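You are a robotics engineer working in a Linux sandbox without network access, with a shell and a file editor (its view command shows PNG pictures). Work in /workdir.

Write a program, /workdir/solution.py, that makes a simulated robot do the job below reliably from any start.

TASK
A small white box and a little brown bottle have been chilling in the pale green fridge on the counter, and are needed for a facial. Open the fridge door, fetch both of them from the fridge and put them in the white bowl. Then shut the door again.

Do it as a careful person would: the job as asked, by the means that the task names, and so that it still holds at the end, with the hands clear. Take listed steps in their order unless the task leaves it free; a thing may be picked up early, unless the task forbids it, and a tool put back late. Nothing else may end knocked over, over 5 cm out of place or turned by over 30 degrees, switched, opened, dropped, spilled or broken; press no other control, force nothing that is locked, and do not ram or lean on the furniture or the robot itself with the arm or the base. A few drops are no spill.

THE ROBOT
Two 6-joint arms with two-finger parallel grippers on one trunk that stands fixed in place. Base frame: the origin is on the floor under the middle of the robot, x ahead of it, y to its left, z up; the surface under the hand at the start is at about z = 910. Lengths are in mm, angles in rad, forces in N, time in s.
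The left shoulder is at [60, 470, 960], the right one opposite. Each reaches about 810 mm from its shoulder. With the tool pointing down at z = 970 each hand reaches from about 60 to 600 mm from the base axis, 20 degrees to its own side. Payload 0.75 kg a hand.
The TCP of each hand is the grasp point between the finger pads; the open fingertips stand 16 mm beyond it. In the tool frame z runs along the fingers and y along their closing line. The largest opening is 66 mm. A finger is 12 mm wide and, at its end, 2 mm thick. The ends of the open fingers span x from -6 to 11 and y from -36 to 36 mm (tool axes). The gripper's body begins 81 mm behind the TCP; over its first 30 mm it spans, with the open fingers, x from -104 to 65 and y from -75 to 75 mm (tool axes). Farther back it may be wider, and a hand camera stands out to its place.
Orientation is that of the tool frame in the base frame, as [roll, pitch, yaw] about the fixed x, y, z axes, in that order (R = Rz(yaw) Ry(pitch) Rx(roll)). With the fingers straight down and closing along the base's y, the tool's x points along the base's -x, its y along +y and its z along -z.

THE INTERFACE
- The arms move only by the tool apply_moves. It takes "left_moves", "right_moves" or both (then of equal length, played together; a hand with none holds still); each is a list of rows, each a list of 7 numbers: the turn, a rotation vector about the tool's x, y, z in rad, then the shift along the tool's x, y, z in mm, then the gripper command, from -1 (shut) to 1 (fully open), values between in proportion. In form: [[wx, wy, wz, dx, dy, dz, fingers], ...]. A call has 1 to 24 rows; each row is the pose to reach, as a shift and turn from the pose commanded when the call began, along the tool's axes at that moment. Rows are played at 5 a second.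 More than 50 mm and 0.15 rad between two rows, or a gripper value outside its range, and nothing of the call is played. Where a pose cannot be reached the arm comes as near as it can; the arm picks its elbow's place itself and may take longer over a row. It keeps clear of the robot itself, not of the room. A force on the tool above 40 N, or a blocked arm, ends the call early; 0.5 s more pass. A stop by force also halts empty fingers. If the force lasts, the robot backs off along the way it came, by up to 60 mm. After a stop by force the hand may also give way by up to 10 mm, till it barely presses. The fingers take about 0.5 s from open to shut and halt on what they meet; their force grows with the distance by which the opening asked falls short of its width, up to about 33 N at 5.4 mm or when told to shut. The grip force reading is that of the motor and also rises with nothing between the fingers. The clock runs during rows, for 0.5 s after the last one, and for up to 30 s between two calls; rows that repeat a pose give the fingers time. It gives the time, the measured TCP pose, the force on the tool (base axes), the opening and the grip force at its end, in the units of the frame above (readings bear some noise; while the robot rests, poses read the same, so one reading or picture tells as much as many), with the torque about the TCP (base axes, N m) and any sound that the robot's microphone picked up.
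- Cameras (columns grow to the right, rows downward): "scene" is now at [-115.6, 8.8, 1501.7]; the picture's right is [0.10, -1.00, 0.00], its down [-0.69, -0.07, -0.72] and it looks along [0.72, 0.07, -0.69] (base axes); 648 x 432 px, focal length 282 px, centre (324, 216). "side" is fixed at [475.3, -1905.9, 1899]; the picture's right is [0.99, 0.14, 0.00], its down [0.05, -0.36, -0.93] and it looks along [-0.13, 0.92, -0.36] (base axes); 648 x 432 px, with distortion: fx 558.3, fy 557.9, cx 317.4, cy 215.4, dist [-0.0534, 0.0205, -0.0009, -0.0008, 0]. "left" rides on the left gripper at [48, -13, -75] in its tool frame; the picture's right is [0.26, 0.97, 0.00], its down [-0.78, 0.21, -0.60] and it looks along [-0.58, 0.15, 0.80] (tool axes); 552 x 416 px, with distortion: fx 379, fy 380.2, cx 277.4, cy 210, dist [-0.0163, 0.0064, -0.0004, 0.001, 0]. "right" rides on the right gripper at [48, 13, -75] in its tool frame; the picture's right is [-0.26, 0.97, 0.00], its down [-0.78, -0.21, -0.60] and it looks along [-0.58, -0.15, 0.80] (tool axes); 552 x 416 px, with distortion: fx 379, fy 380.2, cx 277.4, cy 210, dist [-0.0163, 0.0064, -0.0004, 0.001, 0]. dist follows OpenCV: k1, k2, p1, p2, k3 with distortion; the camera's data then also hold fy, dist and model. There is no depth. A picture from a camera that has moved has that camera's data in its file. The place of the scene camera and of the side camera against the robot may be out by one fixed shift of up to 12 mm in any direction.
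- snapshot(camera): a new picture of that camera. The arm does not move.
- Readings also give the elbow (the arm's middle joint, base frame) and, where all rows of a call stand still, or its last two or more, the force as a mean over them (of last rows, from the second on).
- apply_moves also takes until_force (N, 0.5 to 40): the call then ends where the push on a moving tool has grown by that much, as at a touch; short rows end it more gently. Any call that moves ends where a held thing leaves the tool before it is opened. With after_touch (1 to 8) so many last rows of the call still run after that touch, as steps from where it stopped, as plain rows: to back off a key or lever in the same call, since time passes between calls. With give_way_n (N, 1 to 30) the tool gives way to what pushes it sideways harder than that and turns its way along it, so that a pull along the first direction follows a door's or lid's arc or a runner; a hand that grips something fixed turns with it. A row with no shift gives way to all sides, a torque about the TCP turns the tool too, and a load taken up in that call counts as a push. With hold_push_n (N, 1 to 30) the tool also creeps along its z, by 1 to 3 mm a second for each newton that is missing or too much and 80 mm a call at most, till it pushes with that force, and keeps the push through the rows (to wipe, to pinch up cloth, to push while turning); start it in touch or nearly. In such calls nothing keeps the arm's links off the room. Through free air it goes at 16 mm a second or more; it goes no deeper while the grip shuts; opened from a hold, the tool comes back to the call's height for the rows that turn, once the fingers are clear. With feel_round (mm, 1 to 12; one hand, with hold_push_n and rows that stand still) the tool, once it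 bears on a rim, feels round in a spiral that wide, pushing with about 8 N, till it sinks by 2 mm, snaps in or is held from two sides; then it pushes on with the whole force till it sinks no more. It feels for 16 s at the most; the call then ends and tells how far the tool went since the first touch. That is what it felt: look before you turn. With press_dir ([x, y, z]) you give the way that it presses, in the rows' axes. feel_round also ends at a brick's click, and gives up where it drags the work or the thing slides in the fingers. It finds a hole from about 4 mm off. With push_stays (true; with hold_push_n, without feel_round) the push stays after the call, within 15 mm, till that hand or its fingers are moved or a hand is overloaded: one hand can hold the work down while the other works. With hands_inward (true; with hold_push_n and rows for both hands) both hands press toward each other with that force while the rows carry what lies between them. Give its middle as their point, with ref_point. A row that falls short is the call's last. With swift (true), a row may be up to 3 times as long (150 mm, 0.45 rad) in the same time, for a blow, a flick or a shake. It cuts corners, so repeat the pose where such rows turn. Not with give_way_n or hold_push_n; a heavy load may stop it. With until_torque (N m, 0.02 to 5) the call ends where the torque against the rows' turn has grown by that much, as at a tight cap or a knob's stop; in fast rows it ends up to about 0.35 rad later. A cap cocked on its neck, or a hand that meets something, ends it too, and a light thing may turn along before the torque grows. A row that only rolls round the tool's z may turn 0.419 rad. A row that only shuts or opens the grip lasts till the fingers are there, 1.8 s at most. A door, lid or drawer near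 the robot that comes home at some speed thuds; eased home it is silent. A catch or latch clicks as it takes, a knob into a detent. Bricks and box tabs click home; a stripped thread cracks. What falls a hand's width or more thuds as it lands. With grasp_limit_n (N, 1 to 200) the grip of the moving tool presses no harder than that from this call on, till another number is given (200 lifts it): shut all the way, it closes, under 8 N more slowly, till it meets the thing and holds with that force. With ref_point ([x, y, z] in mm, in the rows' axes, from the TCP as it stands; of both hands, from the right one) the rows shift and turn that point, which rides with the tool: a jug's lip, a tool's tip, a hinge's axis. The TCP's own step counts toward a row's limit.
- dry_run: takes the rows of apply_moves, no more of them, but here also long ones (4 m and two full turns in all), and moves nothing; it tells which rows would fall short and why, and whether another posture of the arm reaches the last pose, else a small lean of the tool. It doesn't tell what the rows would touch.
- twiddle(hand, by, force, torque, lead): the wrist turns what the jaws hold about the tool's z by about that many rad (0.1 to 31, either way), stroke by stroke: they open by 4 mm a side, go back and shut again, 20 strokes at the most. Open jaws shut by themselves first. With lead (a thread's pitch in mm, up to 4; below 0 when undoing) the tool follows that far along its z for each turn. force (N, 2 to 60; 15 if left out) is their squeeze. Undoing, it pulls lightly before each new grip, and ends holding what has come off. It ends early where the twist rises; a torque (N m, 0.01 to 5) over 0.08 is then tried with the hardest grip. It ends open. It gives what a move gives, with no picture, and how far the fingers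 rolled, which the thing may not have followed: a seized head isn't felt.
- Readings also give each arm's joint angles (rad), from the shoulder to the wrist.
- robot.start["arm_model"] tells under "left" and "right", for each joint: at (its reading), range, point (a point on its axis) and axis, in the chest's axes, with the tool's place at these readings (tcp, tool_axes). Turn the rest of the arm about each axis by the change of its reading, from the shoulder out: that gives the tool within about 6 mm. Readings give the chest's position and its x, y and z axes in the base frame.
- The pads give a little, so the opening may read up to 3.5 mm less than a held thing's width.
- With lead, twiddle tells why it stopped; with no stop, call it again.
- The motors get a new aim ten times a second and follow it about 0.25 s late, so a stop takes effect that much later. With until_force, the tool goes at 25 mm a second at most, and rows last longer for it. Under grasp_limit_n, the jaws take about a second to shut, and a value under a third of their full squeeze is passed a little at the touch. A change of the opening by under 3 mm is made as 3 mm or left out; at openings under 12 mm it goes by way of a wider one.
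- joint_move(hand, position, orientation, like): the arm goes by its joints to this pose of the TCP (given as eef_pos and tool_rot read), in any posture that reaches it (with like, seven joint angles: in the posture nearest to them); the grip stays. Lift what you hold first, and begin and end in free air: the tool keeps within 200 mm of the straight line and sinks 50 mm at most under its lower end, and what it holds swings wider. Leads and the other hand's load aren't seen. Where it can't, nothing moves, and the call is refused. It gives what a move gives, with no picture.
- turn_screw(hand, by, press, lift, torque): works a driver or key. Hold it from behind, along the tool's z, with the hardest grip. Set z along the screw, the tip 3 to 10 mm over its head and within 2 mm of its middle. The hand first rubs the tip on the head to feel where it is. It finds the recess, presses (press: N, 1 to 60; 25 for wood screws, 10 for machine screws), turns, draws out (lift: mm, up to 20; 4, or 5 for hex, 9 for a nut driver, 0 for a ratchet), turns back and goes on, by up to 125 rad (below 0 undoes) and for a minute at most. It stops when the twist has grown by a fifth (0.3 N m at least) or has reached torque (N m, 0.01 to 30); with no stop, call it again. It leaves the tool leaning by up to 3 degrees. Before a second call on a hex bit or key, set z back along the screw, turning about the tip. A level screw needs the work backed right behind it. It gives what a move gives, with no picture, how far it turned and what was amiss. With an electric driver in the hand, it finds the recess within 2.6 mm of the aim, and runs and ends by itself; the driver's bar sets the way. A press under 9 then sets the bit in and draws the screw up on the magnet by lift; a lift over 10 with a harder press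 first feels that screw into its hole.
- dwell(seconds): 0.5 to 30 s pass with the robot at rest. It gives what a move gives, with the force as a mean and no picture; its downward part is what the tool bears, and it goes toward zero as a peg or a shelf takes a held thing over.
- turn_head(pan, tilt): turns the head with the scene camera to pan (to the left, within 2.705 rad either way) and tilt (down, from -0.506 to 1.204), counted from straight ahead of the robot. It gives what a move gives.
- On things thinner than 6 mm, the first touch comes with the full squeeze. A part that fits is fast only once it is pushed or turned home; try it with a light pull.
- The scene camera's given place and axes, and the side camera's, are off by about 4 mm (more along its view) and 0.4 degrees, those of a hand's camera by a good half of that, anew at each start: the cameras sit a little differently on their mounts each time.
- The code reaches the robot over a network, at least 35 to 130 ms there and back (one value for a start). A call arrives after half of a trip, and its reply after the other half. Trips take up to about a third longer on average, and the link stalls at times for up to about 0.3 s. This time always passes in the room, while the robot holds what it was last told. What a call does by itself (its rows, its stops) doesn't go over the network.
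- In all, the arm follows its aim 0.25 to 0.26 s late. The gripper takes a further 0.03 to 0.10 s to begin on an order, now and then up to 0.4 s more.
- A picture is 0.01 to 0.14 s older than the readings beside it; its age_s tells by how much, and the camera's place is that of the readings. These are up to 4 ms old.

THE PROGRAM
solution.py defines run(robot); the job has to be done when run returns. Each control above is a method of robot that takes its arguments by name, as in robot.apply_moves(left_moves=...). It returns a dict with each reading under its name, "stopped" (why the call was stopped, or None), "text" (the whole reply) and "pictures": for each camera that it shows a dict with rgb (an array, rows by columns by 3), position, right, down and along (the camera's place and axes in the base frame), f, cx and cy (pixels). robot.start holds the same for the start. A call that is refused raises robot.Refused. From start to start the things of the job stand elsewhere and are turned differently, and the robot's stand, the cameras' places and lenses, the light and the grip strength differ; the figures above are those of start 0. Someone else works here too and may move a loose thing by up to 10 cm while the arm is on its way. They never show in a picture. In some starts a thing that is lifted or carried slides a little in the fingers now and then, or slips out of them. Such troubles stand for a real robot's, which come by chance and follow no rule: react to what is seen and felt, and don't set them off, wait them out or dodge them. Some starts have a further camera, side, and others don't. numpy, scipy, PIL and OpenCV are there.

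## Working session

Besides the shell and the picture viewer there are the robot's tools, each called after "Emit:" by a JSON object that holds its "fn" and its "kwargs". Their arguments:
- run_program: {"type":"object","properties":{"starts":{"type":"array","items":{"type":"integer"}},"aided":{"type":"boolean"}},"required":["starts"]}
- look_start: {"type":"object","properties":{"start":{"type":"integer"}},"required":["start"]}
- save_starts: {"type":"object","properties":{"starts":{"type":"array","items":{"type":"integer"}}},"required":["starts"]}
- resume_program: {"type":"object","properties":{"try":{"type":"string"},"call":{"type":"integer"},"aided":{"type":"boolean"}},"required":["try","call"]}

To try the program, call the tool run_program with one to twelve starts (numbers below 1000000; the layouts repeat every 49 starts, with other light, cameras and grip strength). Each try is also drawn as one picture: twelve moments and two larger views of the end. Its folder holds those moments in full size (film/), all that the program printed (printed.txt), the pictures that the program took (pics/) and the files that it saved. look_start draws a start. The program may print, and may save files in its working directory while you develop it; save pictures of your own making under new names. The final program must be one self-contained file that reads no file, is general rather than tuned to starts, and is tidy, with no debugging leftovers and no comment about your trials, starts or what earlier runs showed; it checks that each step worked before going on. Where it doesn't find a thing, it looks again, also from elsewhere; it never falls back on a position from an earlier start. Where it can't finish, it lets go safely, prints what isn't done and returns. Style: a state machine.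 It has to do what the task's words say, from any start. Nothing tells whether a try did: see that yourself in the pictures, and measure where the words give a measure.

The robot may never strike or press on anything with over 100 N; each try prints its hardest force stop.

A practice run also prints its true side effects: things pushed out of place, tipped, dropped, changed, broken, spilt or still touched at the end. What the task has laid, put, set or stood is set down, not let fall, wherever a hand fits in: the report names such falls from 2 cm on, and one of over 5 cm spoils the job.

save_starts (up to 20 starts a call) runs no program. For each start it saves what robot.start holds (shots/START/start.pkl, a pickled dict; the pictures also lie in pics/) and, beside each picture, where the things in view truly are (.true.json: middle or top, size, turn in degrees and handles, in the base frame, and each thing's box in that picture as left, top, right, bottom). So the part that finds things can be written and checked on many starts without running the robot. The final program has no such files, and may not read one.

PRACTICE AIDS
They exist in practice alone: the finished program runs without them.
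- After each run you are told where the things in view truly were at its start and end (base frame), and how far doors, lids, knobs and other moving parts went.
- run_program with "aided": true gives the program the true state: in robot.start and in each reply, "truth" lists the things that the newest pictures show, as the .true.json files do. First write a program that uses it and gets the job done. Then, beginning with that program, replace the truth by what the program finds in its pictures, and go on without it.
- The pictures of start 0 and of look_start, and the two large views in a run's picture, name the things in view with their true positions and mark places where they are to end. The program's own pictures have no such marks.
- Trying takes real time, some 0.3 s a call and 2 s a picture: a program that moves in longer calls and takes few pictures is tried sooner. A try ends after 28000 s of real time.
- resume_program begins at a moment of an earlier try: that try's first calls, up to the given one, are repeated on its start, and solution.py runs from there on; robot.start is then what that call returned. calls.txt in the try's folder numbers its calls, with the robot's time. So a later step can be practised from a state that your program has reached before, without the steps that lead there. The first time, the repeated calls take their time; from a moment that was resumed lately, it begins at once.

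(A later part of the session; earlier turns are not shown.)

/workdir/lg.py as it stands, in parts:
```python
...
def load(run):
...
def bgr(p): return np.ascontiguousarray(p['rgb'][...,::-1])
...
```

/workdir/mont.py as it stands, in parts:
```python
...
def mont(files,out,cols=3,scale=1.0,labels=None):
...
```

```bash
cd /workdir && sed -n '421,$p' src/d_job.py
```

```text
        arm = self.left
        if arm.pos[2] < WAITING[0][2] - 40:
            back = arm.goal - arm.goal_rot[:, 2] * 90
            if np.hypot(*arm.wrist(back, arm.goal_rot)[:2]) < 170:
                back = arm.goal
            arm.try_follow([(back + UP * 15, arm.goal_rot), (flat(back) + UP * max(back[2] + 15, COUNTER + 230), arm.goal_rot)])
        if np.linalg.norm(arm.pos - WAITING[0]) > 150:
            arm.try_follow([((arm.goal + WAITING[0] * 2) / 3, arm.goal_rot)], step=45)
        arm.travel(*WAITING)

    # -- states

    def survey(self):
        self.left.park()
        self.right.park()
        self.robot.turn_head(pan=HEAD_POSES[0][0], tilt=HEAD_POSES[0][1])
        for view in self.overviews():
            rough, _, _ = find_on_counter(view, SHUT_FRIDGE, Pose(vec(670, -50, COUNTER)), 260, 0)
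            fridge, share, score = find_on_counter(view, SHUT_FRIDGE, rough, 28, 20)
            log('   fridge', fridge.pos, round(fridge.yaw, 1), 'q%.2f s%.2f' % (share, score))
            if share > 0.35 and self.see_bowl(view, 300):
                self.fridge = fridge
                self.sight_bowl(20)
                self.left.shift = self.bowl_shift
                return 'clear_way'
        raise Trouble("I can't see the fridge and the bowl")

    def clear_way(self):
        """Draw the bowl aside with a finger, no farther than the door needs."""
        arm = self.left
        for _ in range(3):
            lack = self.bowl_in_way()
            log('   lack %.1f' % lack)
            if lack <= 0:
                break
            away = unit(flat(self.bowl.pos - self.fridge.at(HINGE)))
            rot = tool(bearing(away) - 90, 85)
            arm.park()
            arm.move(self.bowl.pos + arm.shift + away * 45 + UP * 170, rot, step=45, opening=WIDE, rest=1)
            rim = self.bowl.moved(arm.shift + UP * BOWL_HEIGHT)
            seen, share = find_near(arm.look(), [('pale', BOWL[0][1] - UP * BOWL_HEIGHT)], rim, 45, twist=(2, 2, 0.1))
            log('   rim', seen.pos - rim.pos, 'q%.2f' % share)
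            if share < 0.6:
                raise Trouble("the hand's camera doesn't show the bowl")
            arm.move(seen.pos + away * 42 + UP * 40, opening=0, rest=1)
            arm.move(seen.pos + away * 42, rest=1)
            arm.settle()
            arm.move(seen.pos + away * (64 + lack), step=6, rest=1)
            arm.follow([(arm.goal - away * 15, rot), (arm.goal - away * 15 + UP * 120, rot)], step=25)
            arm.park()
            if not any(self.see_bowl(view) for view in self.overviews()):
                raise Trouble("I can't see the bowl")
        return 'open_door' if self.wanted() else 'shut_door'

    def open_door(self):
        arm = self.door_hand(self.angle)
        if self.angle < 3:
            self.take_handle(arm)
            if arm is self.right or self.tries['catch']:
                self.hold_fridge(self.left if arm is self.right else self.right)
            if not self.unlatch(arm):
                self.tries['catch'] += 1
                self.swing(arm, 0)
                raise Trouble('the door sticks')
            if self.bowl_in_way() > 0:
                raise Trouble("the bowl is in the door's way")
        if arm is self.left:
            self.release_fridge()
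            self.take_handle(arm)
            self.swing(arm, HANDOVER)
            self.leave_handle()
            self.see_door()
        if self.angle < DOOR_OPEN - 12:
            self.take_handle(self.right)
            self.swing(self.right, DOOR_OPEN)
            self.right.grip(26)
        self.release_fridge()
        return 'find_item'

    def find_item(self):
        wanted = self.wanted()
        self.withdraw()
        view = next((view for view in self.overviews() if self.see_bowl(view) and self.see_cabinet(view)), None)
        if not view:
            raise Trouble("I can't see the bowl and the open fridge")
        self.before = self.before or view
        if not wanted:
            return 'clear_way'
        for item in wanted:
            item.pose = None
            self.see_in_fridge(view, item)
        item = self.item = wanted[0]
        self.tries[item.name] += 1
        if not item.pose:
            changes = view.copy()
            changes.hide_unchanged(self.before)
            if not self.see_anywhere(changes, item):
                return 'check_bowl'
        return 'pick'

    def pick(self):
        arm, item = self.left, self.item
        self.plan = merit, item.pose, around, lean = self.plan_grip(item)
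        pos, rot = item.grip_pose(item.pose, around, lean)
        log('   plan', item.name, 'merit %.1f' % merit, around, lean, 'room %.0f' % self.room(pos, rot, item), 'stretch %.0f' % arm.stretch(pos + arm.shift, rot))
        if merit < -10:
            raise Trouble(f'the hand has no room to take the {item.name}')
        if np.abs(arm.joints(pos + arm.shift, rot) - arm.angles)[6] > 1.2:
            self.withdraw()
            arm.travel(WAITING[0] + vec(60, -60, -40), rot)
        guess, found = item.pose.moved(arm.shift), False
        pos, rot = item.grip_pose(guess, around, lean)
        arm.follow([(pos - rot[:, 2] * 130 + UP * 30, rot), (pos - rot[:, 2] * 100, rot)], step=45, opening=WIDE, rest=1)
        model = item.model(item.inside, item.lying)
        for reach, back, opening in ((45, 55, WIDE), (15, 25, item.opening), (10, 0, item.opening)):
            arm.settle()
            turns = [spin(a) for a in span(24, 8)] if item.lying and not found else [LEVEL]
            seen, share = find_near(arm.look(), model, guess, reach, turns, (4, 4, 10 if item.lying or item.hull is CARTON else 0.1))
            log('   item', seen.pos - item.pose.pos, Rotation.from_matrix(seen.rot @ item.pose.rot.T).as_rotvec() * 57.3, 'q%.2f' % share)
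            if share < 0.4:
                raise Trouble(f"the {item.name} isn't where it was")
            guess, found = seen, True
            if item.lying:
                rot = spin(bearing(seen.rot[:, 2]) - bearing(item.pose.rot[:, 2])) @ item.grip_pose(item.pose, around, lean)[1]
            pos = item.grip_pose(seen, around, lean)[0]
            arm.move(pos - rot[:, 2] * back, rot, step=20, opening=opening, rest=1)
        if not item.lying:
            arm.settle()
            arm.shift = guess.pos - item.pose.pos
        arm.grip(0, grasp_limit_n=item.squeeze)
        if not item.is_held(arm.width):
            raise Trouble(f'the fingers missed the {item.name}')
        out = -flat(rot[:, 2])
        self.carry([(pos + UP * up + out * back, rot) for up, back in ((30, 3), (42, 25), (70, 100))], 15)
        if item.lying:
            self.withdraw()
        return 'place'

    def place(self):
        arm, item, lean = self.left, self.item, self.plan[3]
        first = not any(other.in_bowl for other in self.items)
        height = item.half_height + item.grip_height + (85 if first else 120)
        for back in (120, 170, 120):
            rot, ahead = self.over_bowl(lean)
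            standoff = self.bowl.pos + self.bowl_shift - unit(flat(self.bowl.pos - arm.shoulder)) * back + UP * height
            self.carry([(flat(arm.goal) + UP * standoff[2], arm.goal_rot), (standoff, rot)], 35)
            if self.see_bowl(self.overview()):
                break
        else:
            raise Trouble("I can't see the bowl")
        rot, ahead = self.over_bowl(lean)
        spot = self.bowl.pos + ahead * (19 if first else -17) + UP * BOWL_FLOOR
        foot = rot @ arm.goal_rot.T @ self.held_foot(lean)
        target = spot + self.bowl_shift - foot
        self.carry([(flat(target - ahead * 12) + UP * arm.goal[2], rot)], 25)
        self.see_bowl(self.overview())
        self.carry([(target - ahead * 3 + UP * 22, rot)], 15)
        arm.settle()
        self.carry([(target - UP * 2, rot)], 6)
        arm.grip(arm.width + 16)
        arm.move(arm.goal - rot[:, 2] * 35 + UP * 25, step=15)
        item.pose, item.inside = Pose(spot + UP * item.half_height), False
        return 'check_bowl'

    def check_bowl(self):
        item = self.item
        view = self.sight_bowl(min(self.plan[3], 30) if self.plan else 20)
        inner = view.silhouette(self.bowl.moved(self.bowl_shift).at(BOWL[0][1])) > view.hidden
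        marks = (inner & (view.maps[item.colour] > 0.6)).sum()
        log('   marks', item.name, marks)
        item.in_bowl = marks > 120
        if not item.in_bowl:
            raise Trouble(f"I don't see the {item.name} in the bowl")
        return 'find_item'

    def shut_door(self):
        self.left.park()
        if self.door_hand(self.angle) is self.right:
            self.take_handle(self.right)
            self.right.heard_click = False
            if self.door_hand(0) is self.left:
                self.swing(self.right, HANDOVER)
                self.leave_handle()
                self.see_door()
        arm = self.door_hand(0)
        self.take_handle(arm)
        arm.heard_click = False
        self.swing(arm, min(self.angle, 6))
        self.press_home(arm)
        self.leave_handle()
        self.see_door()
        log('   shut? click', arm.heard_click, 'angle %.1f' % self.angle)
        self.door_is_shut = self.angle < (5 if arm.heard_click else 1.5)
        if not self.door_is_shut:
            raise Trouble('the door is still ajar')
        return 'finish'

    def regain_door(self):
        self.release_fridge()
        self.leave_handle()
        self.left.park()
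        self.right.park()
        self.see_door()
        return 'clear_way'

    def finish(self):
        undone = [f'the {item.name} is not in the bowl' for item in self.items if not item.in_bowl]
        if not self.door_is_shut:
            undone.append('the door may not be shut')
        print('Not done: ' + '; '.join(undone) if undone else 'Both are in the bowl and the door is shut.')
        return None

    def after_trouble(self, state):
        """The state to go on with after this one has failed."""
        if state in ('pick', 'place', 'check_bowl'):
            self.tries['fetch'] += 1
            if self.tries['fetch'] > 10:
                return 'shut_door'
            if state == 'place' and self.item.is_held(self.left.width):
                return 'place'
            self.left.grip(self.item.opening if self.item else WIDE)
            return 'find_item'
        self.tries[state] += 1
        if self.tries[state] > 3 or state == 'survey':
            return 'finish'
        return 'regain_door'


def run(robot):
    job = Job(robot)
    state = 'survey'
    while state:
        log('== ' + state)
        try:
            state = getattr(job, state)()
        except (Trouble, robot.Refused) as trouble:
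            print(f'{state}: {trouble}')
            log('!! %s: %s' % (state, trouble))
            state = job.after_trouble(state)
```

```bash
cd /workdir && cat rep.py sh.py tv.py mk.sh && ls runs | tail -20 && python3 rep.py 019
```

```text
import sys,glob,re
for d in sorted(glob.glob('runs/'+sys.argv[1]+'_start*'),key=lambda x:int(x.split('start')[1])):
    L=open(d+'/log.txt').read()
    g=lambda p:re.findall(p,L)
    sq=lambda s:re.sub(r' +',' ',s).replace('[ ','[')
    print(d[5:],'far',g(r'handle far.*q(\S+)'),'w',g(r'take_handle.grip \w .* w (\S+)'),'adv',g(r'advance (\S+) T \S+\n\d+ \S*overview'),'k',len(g('advance'))-3,'slid',g(r'slid (\S+)'),
      'plan',[(a[:3],b) for a,b in g(r'plan (\w+) merit (\S+)')],'itemq',min(g(r'item \[.*q(\S+)') or ['-']),'iw',g(r'pick.grip l .* w (\S+)'),'held',[sq(x) for x in g(r'held \[.*?\] (.*)')],'marks',g(r'marks \w+ (\d+)'),'shut',g(r'shut\? click (.*)'),
      'fr',g(r'(fridge \[\d+, -?\d+, \d+\] \S+)')[-1:], 'trouble',g(r'!! (.*)'),'stops',len(g('STOP')))
import sys,re
run=sys.argv[1];lo=int(sys.argv[2]) if len(sys.argv)>2 else 0;hi=int(sys.argv[3]) if len(sys.argv)>3 else 9999;full=len(sys.argv)>4
n=0;last={}
for l in open('runs/'+run+'/log.txt'):
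    l=l.rstrip();m=re.match(r'(\d+) ',l)
    if m: n=int(m.group(1))
    if 'SNAP' in l:
        a,b=re.match(r'(.*SNAP \w+) ?(.*)',l).groups();out=[]
        for x in b.split('|'):
            x=x.strip()
            if x and last.get(x.split()[0])!=x: out.append(x);last[x.split()[0]]=x
        l=a+' '+' | '.join(out)
    elif m and not full:
        if 'settle' in l and 'STOP' not in l: continue
        l=re.sub(r' lead \[[^\]]*\]','',l);l=re.sub(r' q \[[^\]]*\]','',l);l=re.sub(r' gf [\d.]+','',l)
    l=re.sub(r'^(\d+) \S*?(\w+) ',r'\1 \2 ',l)
    if lo<=n<=hi: print(re.sub(r' +',' ',l).replace('[ ','[')[:260])
exec(open('src/a_head.py').read()+open('src/b_vision.py').read())
import copy,pickle,glob,json,time,sys
from mont import mont
from lg import load,bgr
np.set_printoptions(precision=1,suppress=True,linewidth=220)
def truth(s):
    T={}
    for f in glob.glob(f'shots/{s}/pics/*.true.json'):
        d=json.load(open(f));d=d if isinstance(d,list) else d.get('things',d)
        for x in d: T[x['name']]=x
    return T
def draw(im,v,model,pose,reach=2.5):
    P,N,T,W,S=edges(v,model,pose,reach);uv=v.project(pose.at(P));r=((uv-T)*N).sum(1)
    for u,w,s,e in zip(uv,W,S,r):
        if s: cv2.circle(im,(int(round(u[0])),int(round(u[1]))),0 if im.shape[1]>600 else 1,(0,170,0) if w>0.4 and abs(e)<1.5 else (0,0,255),-1)
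    return im
cat src/a_head.py src/b_vision.py src/c_arm.py src/d_job.py src/z_dev.py > solution.py
017_start0
017_start15
017_start46
017_start8
018_start17
018_start29
018_start46
018_start8
019_start1
019_start10
019_start2
019_start26
019_start29
019_start3
019_start4
019_start46
019_start48
019_start5
019_start6
019_start7
019_start1 far ['0.59'] w ['11.7', '11.7'] adv ['30.1'] k 5 slid ['2.7'] plan [('bot', '7.9'), ('box', '15.3')] itemq 0.57 iw ['11.4', '35.4'] held ['[-1.8 -0.2 1.1] q0.46', '[4.9 -1.4 1.1] q0.65'] marks ['1985', '2349'] shut ['True angle -3.1'] fr ['fridge [668, 1, 1065] -90.0'] trouble [] stops 0
019_start2 far ['0.95'] w ['11.8', '11.8'] adv ['30.1'] k 4 slid ['0.4'] plan [('bot', '6.3'), ('box', '11.7')] itemq 0.60 iw ['11.8', '34.6'] held ['[-0.2 -2.2 2.1] q0.46', '[7.3 -3. -0.2] q0.64'] marks ['2675', '1969'] shut ['True angle 0.9'] fr ['fridge [619, -51, 1065] -89.0'] trouble [] stops 0
019_start3 far ['0.95'] w ['9.1', '8.4'] adv ['29.5'] k 4 slid ['0.0'] plan [('bot', '7.4'), ('box', '11.2')] itemq 0.61 iw ['11.9', '34.6'] held ['[-2.2 -1.8 2.2] q0.49', '[4.2 -2.2 -1. ] q0.58'] marks ['2480', '2171'] shut ['True angle 2.0'] fr ['fridge [619, -49, 1065] -90.0'] trouble [] stops 0
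019_start4 far ['0.80'] w ['9.9', '9.1'] adv ['30.5'] k 9 slid ['1.8'] plan [('bot', '7.7'), ('box', '15.4')] itemq 0.58 iw ['12.5', '36.1'] held ['[1.2 -1.3 -2. ] q0.50', '[7. -0.8 -1.6] q0.53'] marks ['2218', '6836'] shut ['True angle -2.9'] fr ['fridge [667, 51, 1065] -89.0'] trouble [] stops 0
019_start5 far ['0.74'] w ['8.5', '9.0'] adv ['32.6'] k 4 slid ['0.6'] plan [('bot', '6.6'), ('box', '15.1'), ('box', '15.9'), ('box', '15.9')] itemq 0.46 iw ['11.5', '34.6', '0.0', '35.5'] held ['[-1.6 0.3 -2. ] q0.48', '[-7.5 -14.5 -15. ] q0.22'] marks ['2552', '4873'] shut ['True angle 0.6'] fr ['fridge [619, -49, 1065] -90.0'] trouble ['pick: the box slipped out of the fingers', 'pick: the fingers missed the box'] stops 1
019_start6 far ['0.89'] w ['10.7', '8.7'] adv ['32.0'] k 3 slid ['0.5'] plan [('bot', '6.6'), ('box', '15.1')] itemq 0.60 iw ['16.5', '37.4'] held ['[3.4 4.9 0.6] q0.53', '[5.6 2.2 -3. ] q0.64'] marks ['1096', '2852'] shut ['True angle 1.4'] fr ['fridge [620, -49, 1065] -90.0'] trouble [] stops 1
019_start7 far ['0.91', '0.94'] w ['11.8', '11.5', '11.5'] adv ['30.7'] k 5 slid ['4.1'] plan [('bot', '6.8'), ('box', '11.5'), ('box', '11.4'), ('box', '11.6'), ('box', '11.9'), ('box', '11.7')] itemq 0.28 iw ['12.6', '35.0'] held ['[2.9 -1.9 3.5] q0.49', '[6.4 -30.6 8. ] q0.36'] marks ['2683', '2160'] shut ['True angle -0.4'] fr ['fridge [616, -52, 1065] -88.0'] trouble ['open_door: the fingers missed the top of the fridge', "pick: the box isn't where it was", "pick: the box isn't where it was", "pick: the box isn't where it was", "pick: the box isn't where it was"] stops 0
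019_start10 far ['0.92'] w ['11.7', '11.7'] adv ['30.4'] k 3 slid ['4.8'] plan [('bot', '1.6'), ('box', '-6.4')] itemq 0.56 iw ['11.7', '44.7'] held ['[1.3 2. -0.6] q0.50', '[26.3 -37.2 6.4] q0.31'] marks ['1135', '744'] shut ['True angle -2.3'] fr ['fridge [619, -150, 1065] -91.0'] trouble [] stops 1
019_start26 far ['0.96', '0.83', '0.96'] w ['11.2', '11.2', '8.8', '10.8'] adv ['33.2'] k 7 slid ['0.7'] plan [('bot', '7.0'), ('box', '15.4')] itemq 0.64 iw ['11.2', '36.0'] held ['[0.2 -0.3 -2.3] q0.50', '[12.2 -1.9 1. ] q0.24'] marks ['2195', '2681'] shut ['True angle 0.8'] fr ['fridge [719, 50, 1065] -90.0'] trouble [] stops 0
019_start29 far ['0.84'] w ['8.2', '8.2'] adv ['30.6'] k 4 slid ['3.1'] plan [('bot', '4.7'), ('box', '-3.8')] itemq 0.51 iw ['12.0', '42.8'] held ['[2.3 -1.1 -0.8] q0.51', '[39.4 -28.9 -2. ] q0.27'] marks ['2573', '1681'] shut ['True angle -1.2'] fr ['fridge [667, -99, 1065] -92.0'] trouble [] stops 0
019_start46 far ['0.95'] w ['12.2', '11.9'] adv ['29.6'] k 4 slid ['0.0'] plan [('bot', '4.4'), ('box', '11.8'), ('box', '11.8'), ('box', '11.8'), ('box', '12.7'), ('box', '12.7')] itemq 0.64 iw ['12.4'] held ['[-0.8 0.5 -0.9] q0.47'] marks ['2564'] shut ['True angle 1.8'] fr ['fridge [618, -51, 1065] -88.0'] trouble ['pick: it found no way there; nothing moved', 'pick: it found no way there; nothing moved', 'pick: it found no way there; nothing moved', 'pick: it found no way there; nothing moved', 'pick: it found no way there; nothing moved'] stops 0
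019_start48 far [] w [] adv [] k -3 slid [] plan [] itemq - iw [] held [] marks [] shut [] fr ['fridge [720, 50, 1065] -90.0'] trouble ["clear_way: the hand's camera doesn't show the bowl", "clear_way: the hand's camera doesn't show the bowl", "clear_way: the hand's camera doesn't show the bowl", "clear_way: the hand's camera doesn't show the bowl"] stops 0
```

```bash
cd /workdir && cat lg.py mont.py && python3 sh.py 019_start7 | sed -n '/== find_item/,$p' | sed -n '40,130p'
```

```text
import pickle,cv2,numpy as np,glob,sys
from mont import mont
def load(run):
    out=[]
    with open(run+'/log.pkl','rb') as f:
        while 1:
            try: x=pickle.load(f)
            except EOFError: break
            if isinstance(x,list): return x
            out.append(x)
    return out
def pic(run,tag,cam=None):
    for t,c,r in load(run):
        if t==tag and (cam is None or c==cam): return r['pictures'][c],r
    return None,None
def bgr(p): return np.ascontiguousarray(p['rgb'][...,::-1])
def sheet(runs,tags,out='m.png',scale=0.6,cols=None,crop=None):
    ims=[];lab=[]
    for t in tags:
        for r in runs:
            p,_=pic(r,*t.split(':'))
            im=bgr(p) if p else np.zeros((416,552,3),np.uint8)
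            if crop: im=im[crop[1]:crop[3],crop[0]:crop[2]]
            ims.append(im);lab.append(r.split('_')[-1]+' '+t)
    mont(ims,out,cols or len(runs),scale,lab)
def toolpose(v,h):
    s=1 if h=='left' else -1
    M=np.array([[0.2547*s,0.967,0],[-0.7758,0.2043*s,-0.5970],[-0.5773,0.1521*s,0.8022]])
    R=v.R.T@M
    return v.pos-R@np.array([48.4,-12.8*s,-75.3]),R
import sys,cv2,numpy as np
def mont(files,out,cols=3,scale=1.0,labels=None):
    ims=[]
    for i,f in enumerate(files):
        im=cv2.imread(f) if isinstance(f,str) else f
        im=cv2.resize(im,None,fx=scale,fy=scale,interpolation=cv2.INTER_AREA if scale<1 else cv2.INTER_CUBIC)
        l=labels[i] if labels else (f[-40:] if isinstance(f,str) else str(i))
        cv2.putText(im,l,(3,14),0,0.45,(0,0,255),1)
        ims.append(im)
    h=max(i.shape[0] for i in ims);w=max(i.shape[1] for i in ims)
    rows=(len(ims)+cols-1)//cols
    M=np.zeros((rows*h,cols*w,3),np.uint8)
    for k,im in enumerate(ims):
        r,c=divmod(k,cols);M[r*h:r*h+im.shape[0],c*w:c*w+im.shape[1]]=im
    cv2.imwrite(out,M)
if __name__=='__main__':
    mont(sys.argv[4:],sys.argv[1],int(sys.argv[2]),float(sys.argv[3]))
91 look SNAP left bottle [360, 287, 961] 128.0
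 sight_bowl [3.3 -1.9 7.1] q1.00
 marks bottle 2683
== find_item
92 withdraw l t128 at [311.6 307.2 1128.8] err [1.4 0.4 -11.2] F [2.5 0.5 -8.4] w 66.1
93 travel l t129 at [280.4 301.8 1196.3] err [0.4 1.8 -3.7] F [-0.6 7.7 -9.4] w 66.1
94 overview SNAP scene 
 see_bowl [352.2 291.5 910. ] q1.00 s0.69
 see_cabinet [628.1 -41.4 910. ] 1.2 q0.86 s0.55
 see_in_fridge box [508.5 -64.9 1010.5] s0.55
== pick
 plan box merit 11.5 -20 17.5 room 15 stretch 569
95 pick l t132 at [416.5 -39.3 1068.4] err [-2. 1.3 -7. ] F [-8.3 16.5 -2.4] w 66.1
97 look SNAP left door [318, -193, 1070] 96.0
 item [7.5 -12.2 0.2] [0.6 -3.2 -1. ] q0.29
!! pick: the box isn't where it was
98 grip l t134 at [418. -41.1 1074.4] err [-0.5 -0.5 -1. ] F [-6.8 17. -2. ] w 66.1
== find_item
99 withdraw l t136 at [340.5 -18.2 1120. ] err [3.3 -5.3 -20. ] F [1.3 2.2 -9. ] w 66.1
100 withdraw l t138 at [299.5 187.9 1182.6] err [0.4 -7.8 2.6] F [1.4 -10.2 5.5] w 66.1
101 travel l t139 at [279.7 293.9 1194.2] err [-0.3 -6.1 -5.8] F [-1.6 -0.6 -8.5] w 66.1
102 overview SNAP scene 
 see_bowl [352.2 291.7 910. ] q0.98 s0.70
 see_cabinet [627.9 -41.4 910. ] 1.2 q0.85 s0.55
 see_in_fridge box [508.4 -64.9 1010.5] s0.55
== pick
 plan box merit 11.4 -20 17.5 room 15 stretch 569
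103 pick l t142 at [417. -40. 1068.3] err [-1.4 0.6 -7.1] F [-6.9 17.9 -2.1] w 66.1
105 look SNAP left door [318, -193, 1070] 95.9
 item [9.1 -12.3 -1.5] [0.8 -2.8 -0.1] q0.28
!! pick: the box isn't where it was
106 grip l t144 at [418.8 -41.5 1074.3] err [0.4 -0.9 -1.1] F [-7.6 17.2 -2.2] w 66.1
== find_item
107 withdraw l t146 at [341.7 -18.2 1120.9] err [4.5 -5.2 -19.1] F [1.3 2.2 -8.5] w 66.1
108 withdraw l t148 at [302.2 188.6 1181.8] err [3.1 -7.1 1.8] F [3.5 -10.5 5.1] w 66.1
109 travel l t149 at [280.2 295.8 1194.3] err [0.2 -4.2 -5.7] F [1.4 -1. -9.3] w 66.1
110 overview SNAP scene 
 see_bowl [352.3 291.6 910. ] q0.98 s0.70
 see_cabinet [628.1 -41.1 910. ] 1.3 q0.85 s0.55
 see_in_fridge box [508.6 -64.9 1010.5] s0.55
== pick
 plan box merit 11.6 -20 17.5 room 15 stretch 569
111 pick l t152 at [417.8 -39.8 1068. ] err [-0.4 1. -7.4] F [-7.8 17.6 -1.5] w 66.1
113 look SNAP left 
 item [3.8 -9.5 4.1] [2.4 -4.5 -0.9] q0.35
!! pick: the box isn't where it was
114 grip l t155 at [418.3 -41.6 1073.3] err [0.1 -0.8 -2.1] F [-6.2 17.4 -2.7] w 66.1
== find_item
115 withdraw l t156 at [340.3 -21.2 1121.7] err [3.4 -7.9 -18.3] F [0.3 2.3 -8.8] w 66.1
116 withdraw l t158 at [299.9 186.2 1183.3] err [0.9 -9.4 3.3] F [1.4 -11.1 5.2] w 66.1
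117 travel l t159 at [279.4 294.2 1196.7] err [-0.6 -5.8 -3.3] F [-0.8 -0.6 -8.6] w 66.1
118 overview SNAP scene 
 see_bowl [352.3 291.6 910. ] q0.98 s0.70
 see_cabinet [628.3 -40.9 910. ] 1.4 q0.84 s0.55
 see_in_fridge box [508.8 -64.9 1010.5] s0.55
== pick
 plan box merit 11.9 -20 17.5 room 15 stretch 569
119 pick l t162 at [415.8 -40.8 1067.4] err [-2.2 0. -8. ] F [-9.1 18.5 -2.3] w 66.1
121 look SNAP left 
 item [5. -9.8 2.7] [2.8 -4.2 -0.8] q0.35
!! pick: the box isn't where it was
122 grip l t165 at [419.1 -41.3 1073.5] err [1.1 -0.5 -1.9] F [-7.5 16.1 -3.1] w 66.1
== find_item
123 withdraw l t166 at [340.3 -18.6 1120.7] err [3.6 -5.1 -19.3] F [0.8 1.6 -8.7] w 66.1
124 withdraw l t168 at [300.5 187.4 1185.6] err [1.6 -8.1 5.6] F [2.9 -10.4 4.8] w 66.1
125 travel l t169 at [279.7 295. 1196.2] err [-0.3 -5. -3.8] F [0. -0.6 -8.4] w 66.1
126 overview SNAP scene 
 see_bowl [352.3 291.6 910. ] q0.98 s0.70
 see_cabinet [628. -41.4 910. ] 1.2 q0.87 s0.55
 see_in_fridge box [508.5 -64.9 1010.5] s0.55
== pick
 plan box merit 11.7 -20 17.5 room 15 stretch 568
127 pick l t172 at [416.2 -38.9 1067.9] err [-1.8 1.6 -7.5] F [-6.8 17.3 -2.6] w 66.1
129 look SNAP left door [318, -193, 1070] 95.8
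 item [-1.4 -4. 9. ] [6.5 -7.6 -1.1] q0.78
130 pick l t175 at [459. -60.7 1066.8] err [-0.5 -2.3 -0.9] F [-10.5 21.1 -2.8] w 66.1
131 look SNAP left 
 item [-3.3 -3.1 8.7] [8.2 -6. -0.3] q0.88
132 pick l t176 at [485.4 -68.6 1056.7] err [-0.3 -1. -1.6] F [-12.5 23.3 -3.2] w 66.1
133 look SNAP left 
 item [-3.8 -4.1 6.4] [8.5 -5.5 -0. ] q0.85
134 pick l t178 at [506.7 -78.4 1045.7] err [-1.3 -2. -2.7] F [-14.4 24.2 -3.7] w 66.1
137 grip l t183 at [509.4 -77.1 1046.3] err [1.4 -0.7 -2.1] F [-13.5 23.5 0.3] w 35.0
138 carry l t184 at [509.5 -76.6 1060.5] err [4.2 -1.1 -17.9] F [-5.8 12.3 -7.1] w 35.6
139 carry l t185 at [491.9 -73. 1068.8] err [6.4 -4.3 -21.6] F [15.8 -27.9 2. ] w 33.9
140 carry l t187 at [424.3 -51.2 1103.3] err [6.5 -5.5 -15.1] F [10.3 -23.8 2.1] w 33.9
== place
141 carry l t188 at [423.9 -50. 1102. ] err [6.1 -4.3 -21.1] F [0.2 2.4 -8.4] w 33.9
142 carry l t191 at [256.5 349.7 1137.4] err [3.3 -2.5 14.3] F [3.6 -7.2 5.6] w 33.6
143 overview SNAP scene box [236, 345, 1083] 87.0 9
 see_bowl [352.1 291.3 910. ] q1.00 s0.70
```

```bash
cd /workdir && cat > t20.py <<'E'
from tv import *
L=load('runs/019_start7')
ims=[bgr(d['pictures'][c]) for t,c,d in L if d['n'] in (97,129,131,133,144,145)]
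print([(d['n'],t) for t,c,d in L if d['n']>125])
mont(ims,'m.png',3,0.9)
E
python3 t20.py
```

```text
[(126, 'find_item.overviews.overview'), (129, 'pick.look'), (131, 'pick.look'), (133, 'pick.look'), (143, 'place.overview'), (144, 'place.held_foot.look'), (146, 'place.overview'), (154, 'check_bowl.sight_bowl.look'), (157, 'find_item.overviews.overview'), (171, 'see_door.overviews.overview')]
```

View /workdir/m.png

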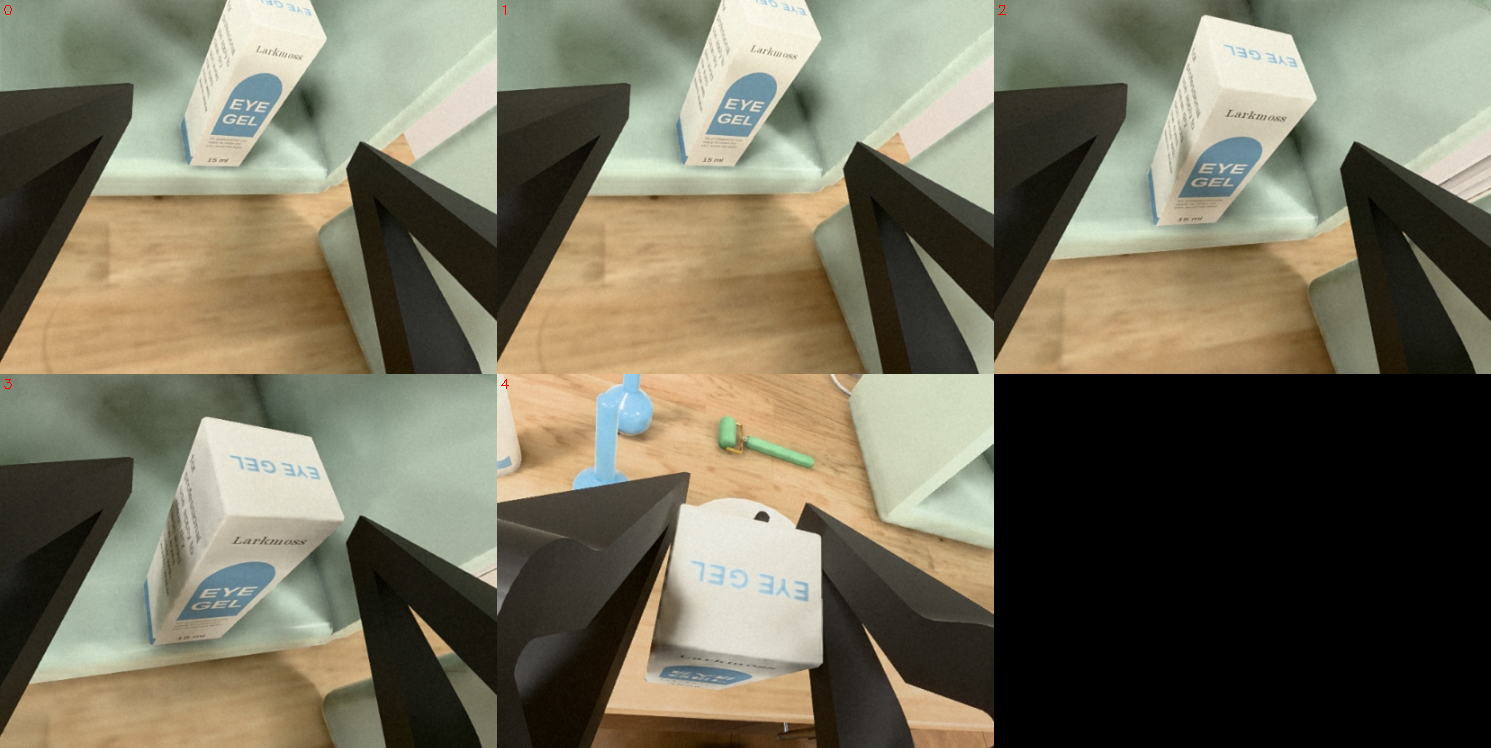

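```bash
cd /workdir && python3 sh.py 019_start2 | sed -n '/plan box/,/== shut_door/p' | tail -32; echo; python3 sh.py 019_start10 | sed -n '/plan box/,/== shut_door/p' | tail -42; grep -h STOP runs/019_start{6,10,5}/log.txt | cut -c1-400
```

```text
76 grip l t105 at [504. -79.9 1053.9] err [0.9 -1.4 1. ] F [-2.3 4. 2.2] w 34.6
77 carry l t106 at [504.3 -79.3 1070.7] err [3.9 -1.8 -12.2] F [-8.8 18.4 -5.6] w 34.6
78 carry l t107 at [486.7 -77.2 1069.3] err [6. -6.7 -25.6] F [16.1 -28.1 -0.1] w 34.6
79 carry l t109 at [418.8 -54.6 1103.4] err [5.5 -8. -19.5] F [10.5 -24. 1.6] w 34.6
== place
80 carry l t110 at [418.4 -53.7 1103.9] err [5.1 -7.1 -22.6] F [4.5 -8.2 -5.9] w 34.6
81 carry l t113 at [308.9 329.1 1135.2] err [2.6 -5.2 8.7] F [4.6 -9.7 3.4] w 34.6
82 overview SNAP scene box [290, 331, 1090] 94.0 1
 see_bowl [412. 289.9 910. ] q0.93 s0.68
83 look SNAP left 
 held [-5. -0.3 -10. ] [7.3 -3. -0.2] q0.64
84 carry l t116 at [389.8 281.7 1131.5] err [-0.8 1.2 5. ] F [-9. 6.1 -6.1] w 34.6
85 overview SNAP scene box [375, 284, 1087] 95.0 1
 see_bowl [412.2 289.4 910. ] q0.95 s0.58
86 carry l t118 at [401.3 277.9 1061.4] err [1.7 -2.3 24.2] F [0.1 -1.8 13.9] w 34.6
89 carry l t123 at [402.3 279.2 1012.2] err [-0.3 -0.9 -1. ] F [0.5 -1.2 6.8] w 32.7
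90 grip l t124 at [403.1 280.3 1011. ] err [0.5 0.2 -2.2] F [0.6 2.9 4.3] w 48.6
91 place l t126 at [371.5 280.3 1038.9] err [2.2 -1. -9.8] F [8.1 -8. -3.5] w 48.6
== check_bowl
92 sight_bowl l t127 at [368.8 281.9 1056. ] err [0.5 1. -14.5] F [2.9 -0.1 -9.1] w 65.7
93 look SNAP left bottle [412, 289, 960] 95.0 | box [380, 284, 967] 96.0
 sight_bowl [0.1 -16.3 13.4] q1.00
 marks box 1969
== find_item
94 withdraw l t129 at [283.9 283.8 1128.9] err [1.4 -0.3 -11.1] F [3.7 -0.5 -8.4] w 65.7
95 travel l t130 at [281.1 294.9 1193.3] err [1.1 -5.1 -6.7] F [0.3 -1.9 -7.8] w 65.7
96 overview SNAP scene box [380, 284, 966] 96.0
 see_bowl [411.9 289.9 910. ] q0.96 s0.68
 see_cabinet [625.5 -41.3 910. ] 0.4 q0.72 s0.51
== clear_way
 lack -126.1
== shut_door

67 look SNAP left 
 item [-13.2 10.1 -2.3] [-1.2 1. 2.2] q0.89
68 pick l t92 at [473.3 -128.2 1058.8] err [-4.2 -4.2 0.3] F [-17.7 23. -3.8] w 65.7
71 look SNAP left door [312, -278, 1070] 95.9 | fridge [619, -151, 1065] -91.0
 item [-13.6 8.9 -2.1] [-0.7 1.3 1.5] q0.89
72 pick l t95 at [490.8 -150.5 1049.1] err [-3.8 -2.8 0.7] F [-20.9 24.1 -4.9] w 65.7
75 look SNAP left door [312, -277, 1070] 95.9 | box [499, -168, 1010] 89.0
 item [-13.5 9.1 -1.3] [-0.7 1.3 1.3] q0.89
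76 pick l t99 at [514.2 -152.7 1037.7] err [5. 13.2 -3. ] F [-14.4 21.2 -2.7] w 65.7
79 grip l t103 at [505.6 -159.6 1028.1] err [-3.6 6.3 -12.6] F [14.5 -23. 4.4] w 44.7
80 carry l t104 at [502.8 -155.2 1036.2] err [-4.6 8.5 -34.5] F [16.4 -23. -1.2] w 44.7
81 carry l t105 at [500.1 -151.5 1048.9] err [5.4 -4.1 -33.8] F [13.2 -19.7 -3.1] w 44.7
82 carry l t106 at [487.5 -146.7 1060.3] err [36.4 -54.7 -50.4] F [-19.1 27.4 -8.1] w 44.7 STOP stopped in row 3 (left hand): the force on the tool passed its limit at 40 N (the readings are from after the
83 carry l t108 at [458. -98.1 1104.2] err [6.9 -6.1 -6.5] F [15.6 -24.2 3.8] w 44.7
== place
84 carry l t109 at [457.3 -97.6 1103.6] err [6.2 -5.6 -7.4] F [15.4 -24.6 5.1] w 44.7
85 carry l t112 at [272.9 228.9 1124.4] err [2.1 -3.5 13.4] F [3.9 -10.5 2.7] w 44.7
86 overview SNAP scene door [312, -275, 1070] 96.0 | fridge [619, -150, 1065] -92.0 | box [269, 218, 1112] 119.0 5
 see_bowl [362.5 132.4 910. ] q1.00 s0.70
87 look SNAP left 
 held [-13.5 -1.4 -20.3] [26.3 -37.2 6.4] q0.31
88 carry l t115 at [328.4 155. 1125.6] err [-1.1 2.6 14.6] F [-5. 10.6 -4.4] w 44.7
89 overview SNAP scene box [325, 143, 1112] 119.0 4
 see_bowl [361.7 132. 910. ] q1.00 s0.64
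90 carry l t117 at [339.6 146.1 1040.3] err [1.9 -2.7 22.4] F [-0.6 -1.1 6.1] w 44.1
93 carry l t121 at [338.9 145.6 996.1] err [-1.6 -2.1 2.2] F [-2.2 -1.3 8.3] w 42.3
94 grip l t122 at [340.6 147.2 994.2] err [0.1 -0.5 0.3] F [-0.7 -1. 4.5] w 58.5
95 place l t124 at [311.6 159.2 1020.2] err [1.3 -1.4 -10.7] F [6.7 -12.6 -3.2] w 58.5
== check_bowl
96 sight_bowl l t125 at [308.3 163. 1040.4] err [-0.4 2.5 -14.6] F [-1.2 -1.9 -9.8] w 66.0
97 look SNAP left bowl [362, 129, 938] 144.0 | bottle [404, 111, 958] 74.0 42 | box [329, 136, 970] 122.0 48
 sight_bowl [7.9 8.6 -5.2] q0.80
 marks box 744
== find_item
98 withdraw l t127 at [230.2 196.9 1125.7] err [-0.8 3. -14.3] F [2.9 -3.2 -9. ] w 66.0
99 travel l t128 at [278.5 298.6 1193.4] err [-1.5 -1.4 -6.6] F [0.9 -1.3 -8.4] w 66.0
100 overview SNAP scene 
 see_bowl [380.8 129.7 910. ] q0.97 s0.68
 see_cabinet [637. -150.7 910. ] -2.5 q0.73 s0.54
== clear_way
 lack -72.4
== shut_door
46 pick.carry l t69 at [ 517.6   15.4 1013.6] err [  2.1  -2.1 -26.9] lead [ 1.7 -2.5  8.9] F [ 3.4 -5.8  2.9] w 11.0 gf 16.0 q [0.95, 0.58, 0.0, 1.16, -0.87, 0.77, -2.01] STOP stopped in row 2 (left hand): the held thing left the tool; the commanded pose is now the measured one
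82 pick.carry l t106 at [ 487.5 -146.7 1060.3] err [ 36.4 -54.7 -50.4] lead [ 0.7 -1.3 18. ] F [-19.1  27.4  -8.1] w 44.7 gf 6.6 q [0.98, 0.89, 0.0, 0.55, -0.12, 0.55, -3.03] STOP stopped in row 3 (left hand): the force on the tool passed its limit at 40 N (the readings are from after the 
80 pick.carry l t102 at [ 430.5  -45.  1091.2] err [  7.6  -7.9 -19.1] lead [ 1.4  0.8 12.3] F [-2.3  3.2 -2. ] w 10.7 gf 0.1 q [1.18, 0.54, 0.0, 1.1, -1.15, 0.95, -1.8] STOP stopped in row 6 (left hand): the held thing left the tool; the commanded pose is now the measured one
```

```bash
cd /workdir && cat > t20.py <<'E'
from tv import *
ims=[];lab=[]
for s in (1,2,3,4,5,6,7,10,26,29):
    L=load('runs/019_start%d'%s)
    h=[d for t,c,d in L if 'held_foot' in t][-1]; b=[d for t,c,d in L if 'check_bowl' in t][-1]
    ims+=[bgr(h['pictures']['left']),bgr(b['pictures']['left'])];lab+=['%d held'%s,'%d end'%s]
    print(s,[(k,[int(c) for c in v['centre']],v.get('tilt')) for k,v in b['TR'].items() if k in('box','bottle','bowl')])
mont(ims,'m.png',4,0.62,lab)
E
python3 t20.py
```

```text
1 [('bowl', [487, 298, 938], 0), ('bottle', [512, 299, 961], 0), ('box', [467, 297, 966], 0)]
2 [('bowl', [403, 282, 938], 0), ('bottle', [412, 289, 960], 0), ('box', [380, 284, 967], 0)]
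3 [('bowl', [388, 195, 938], 0), ('bottle', [411, 191, 960], 0), ('box', [373, 200, 966], 0)]
4 [('bowl', [412, 376, 938], 0), ('bottle', [435, 377, 960], 0), ('box', [399, 371, 966], 0)]
5 [('bowl', [414, 183, 938], 0), ('bottle', [436, 174, 950], 60), ('box', [419, 200, 965], 115)]
6 [('bowl', [347, 194, 938], 0), ('bottle', [354, 169, 960], 0), ('box', [325, 200, 966], 0)]
7 [('bowl', [341, 279, 938], 0), ('bottle', [361, 287, 960], 0), ('box', [328, 284, 966], 0)]
10 [('bowl', [362, 129, 938], 0), ('bottle', [404, 111, 958], 42), ('box', [329, 136, 970], 48)]
26 [('bowl', [475, 253, 938], 0), ('bottle', [497, 249, 960], 0), ('box', [463, 240, 966], 0)]
29 [('bowl', [405, 193, 938], 0), ('bottle', [429, 190, 961], 0), ('box', [391, 198, 966], 0)]
```

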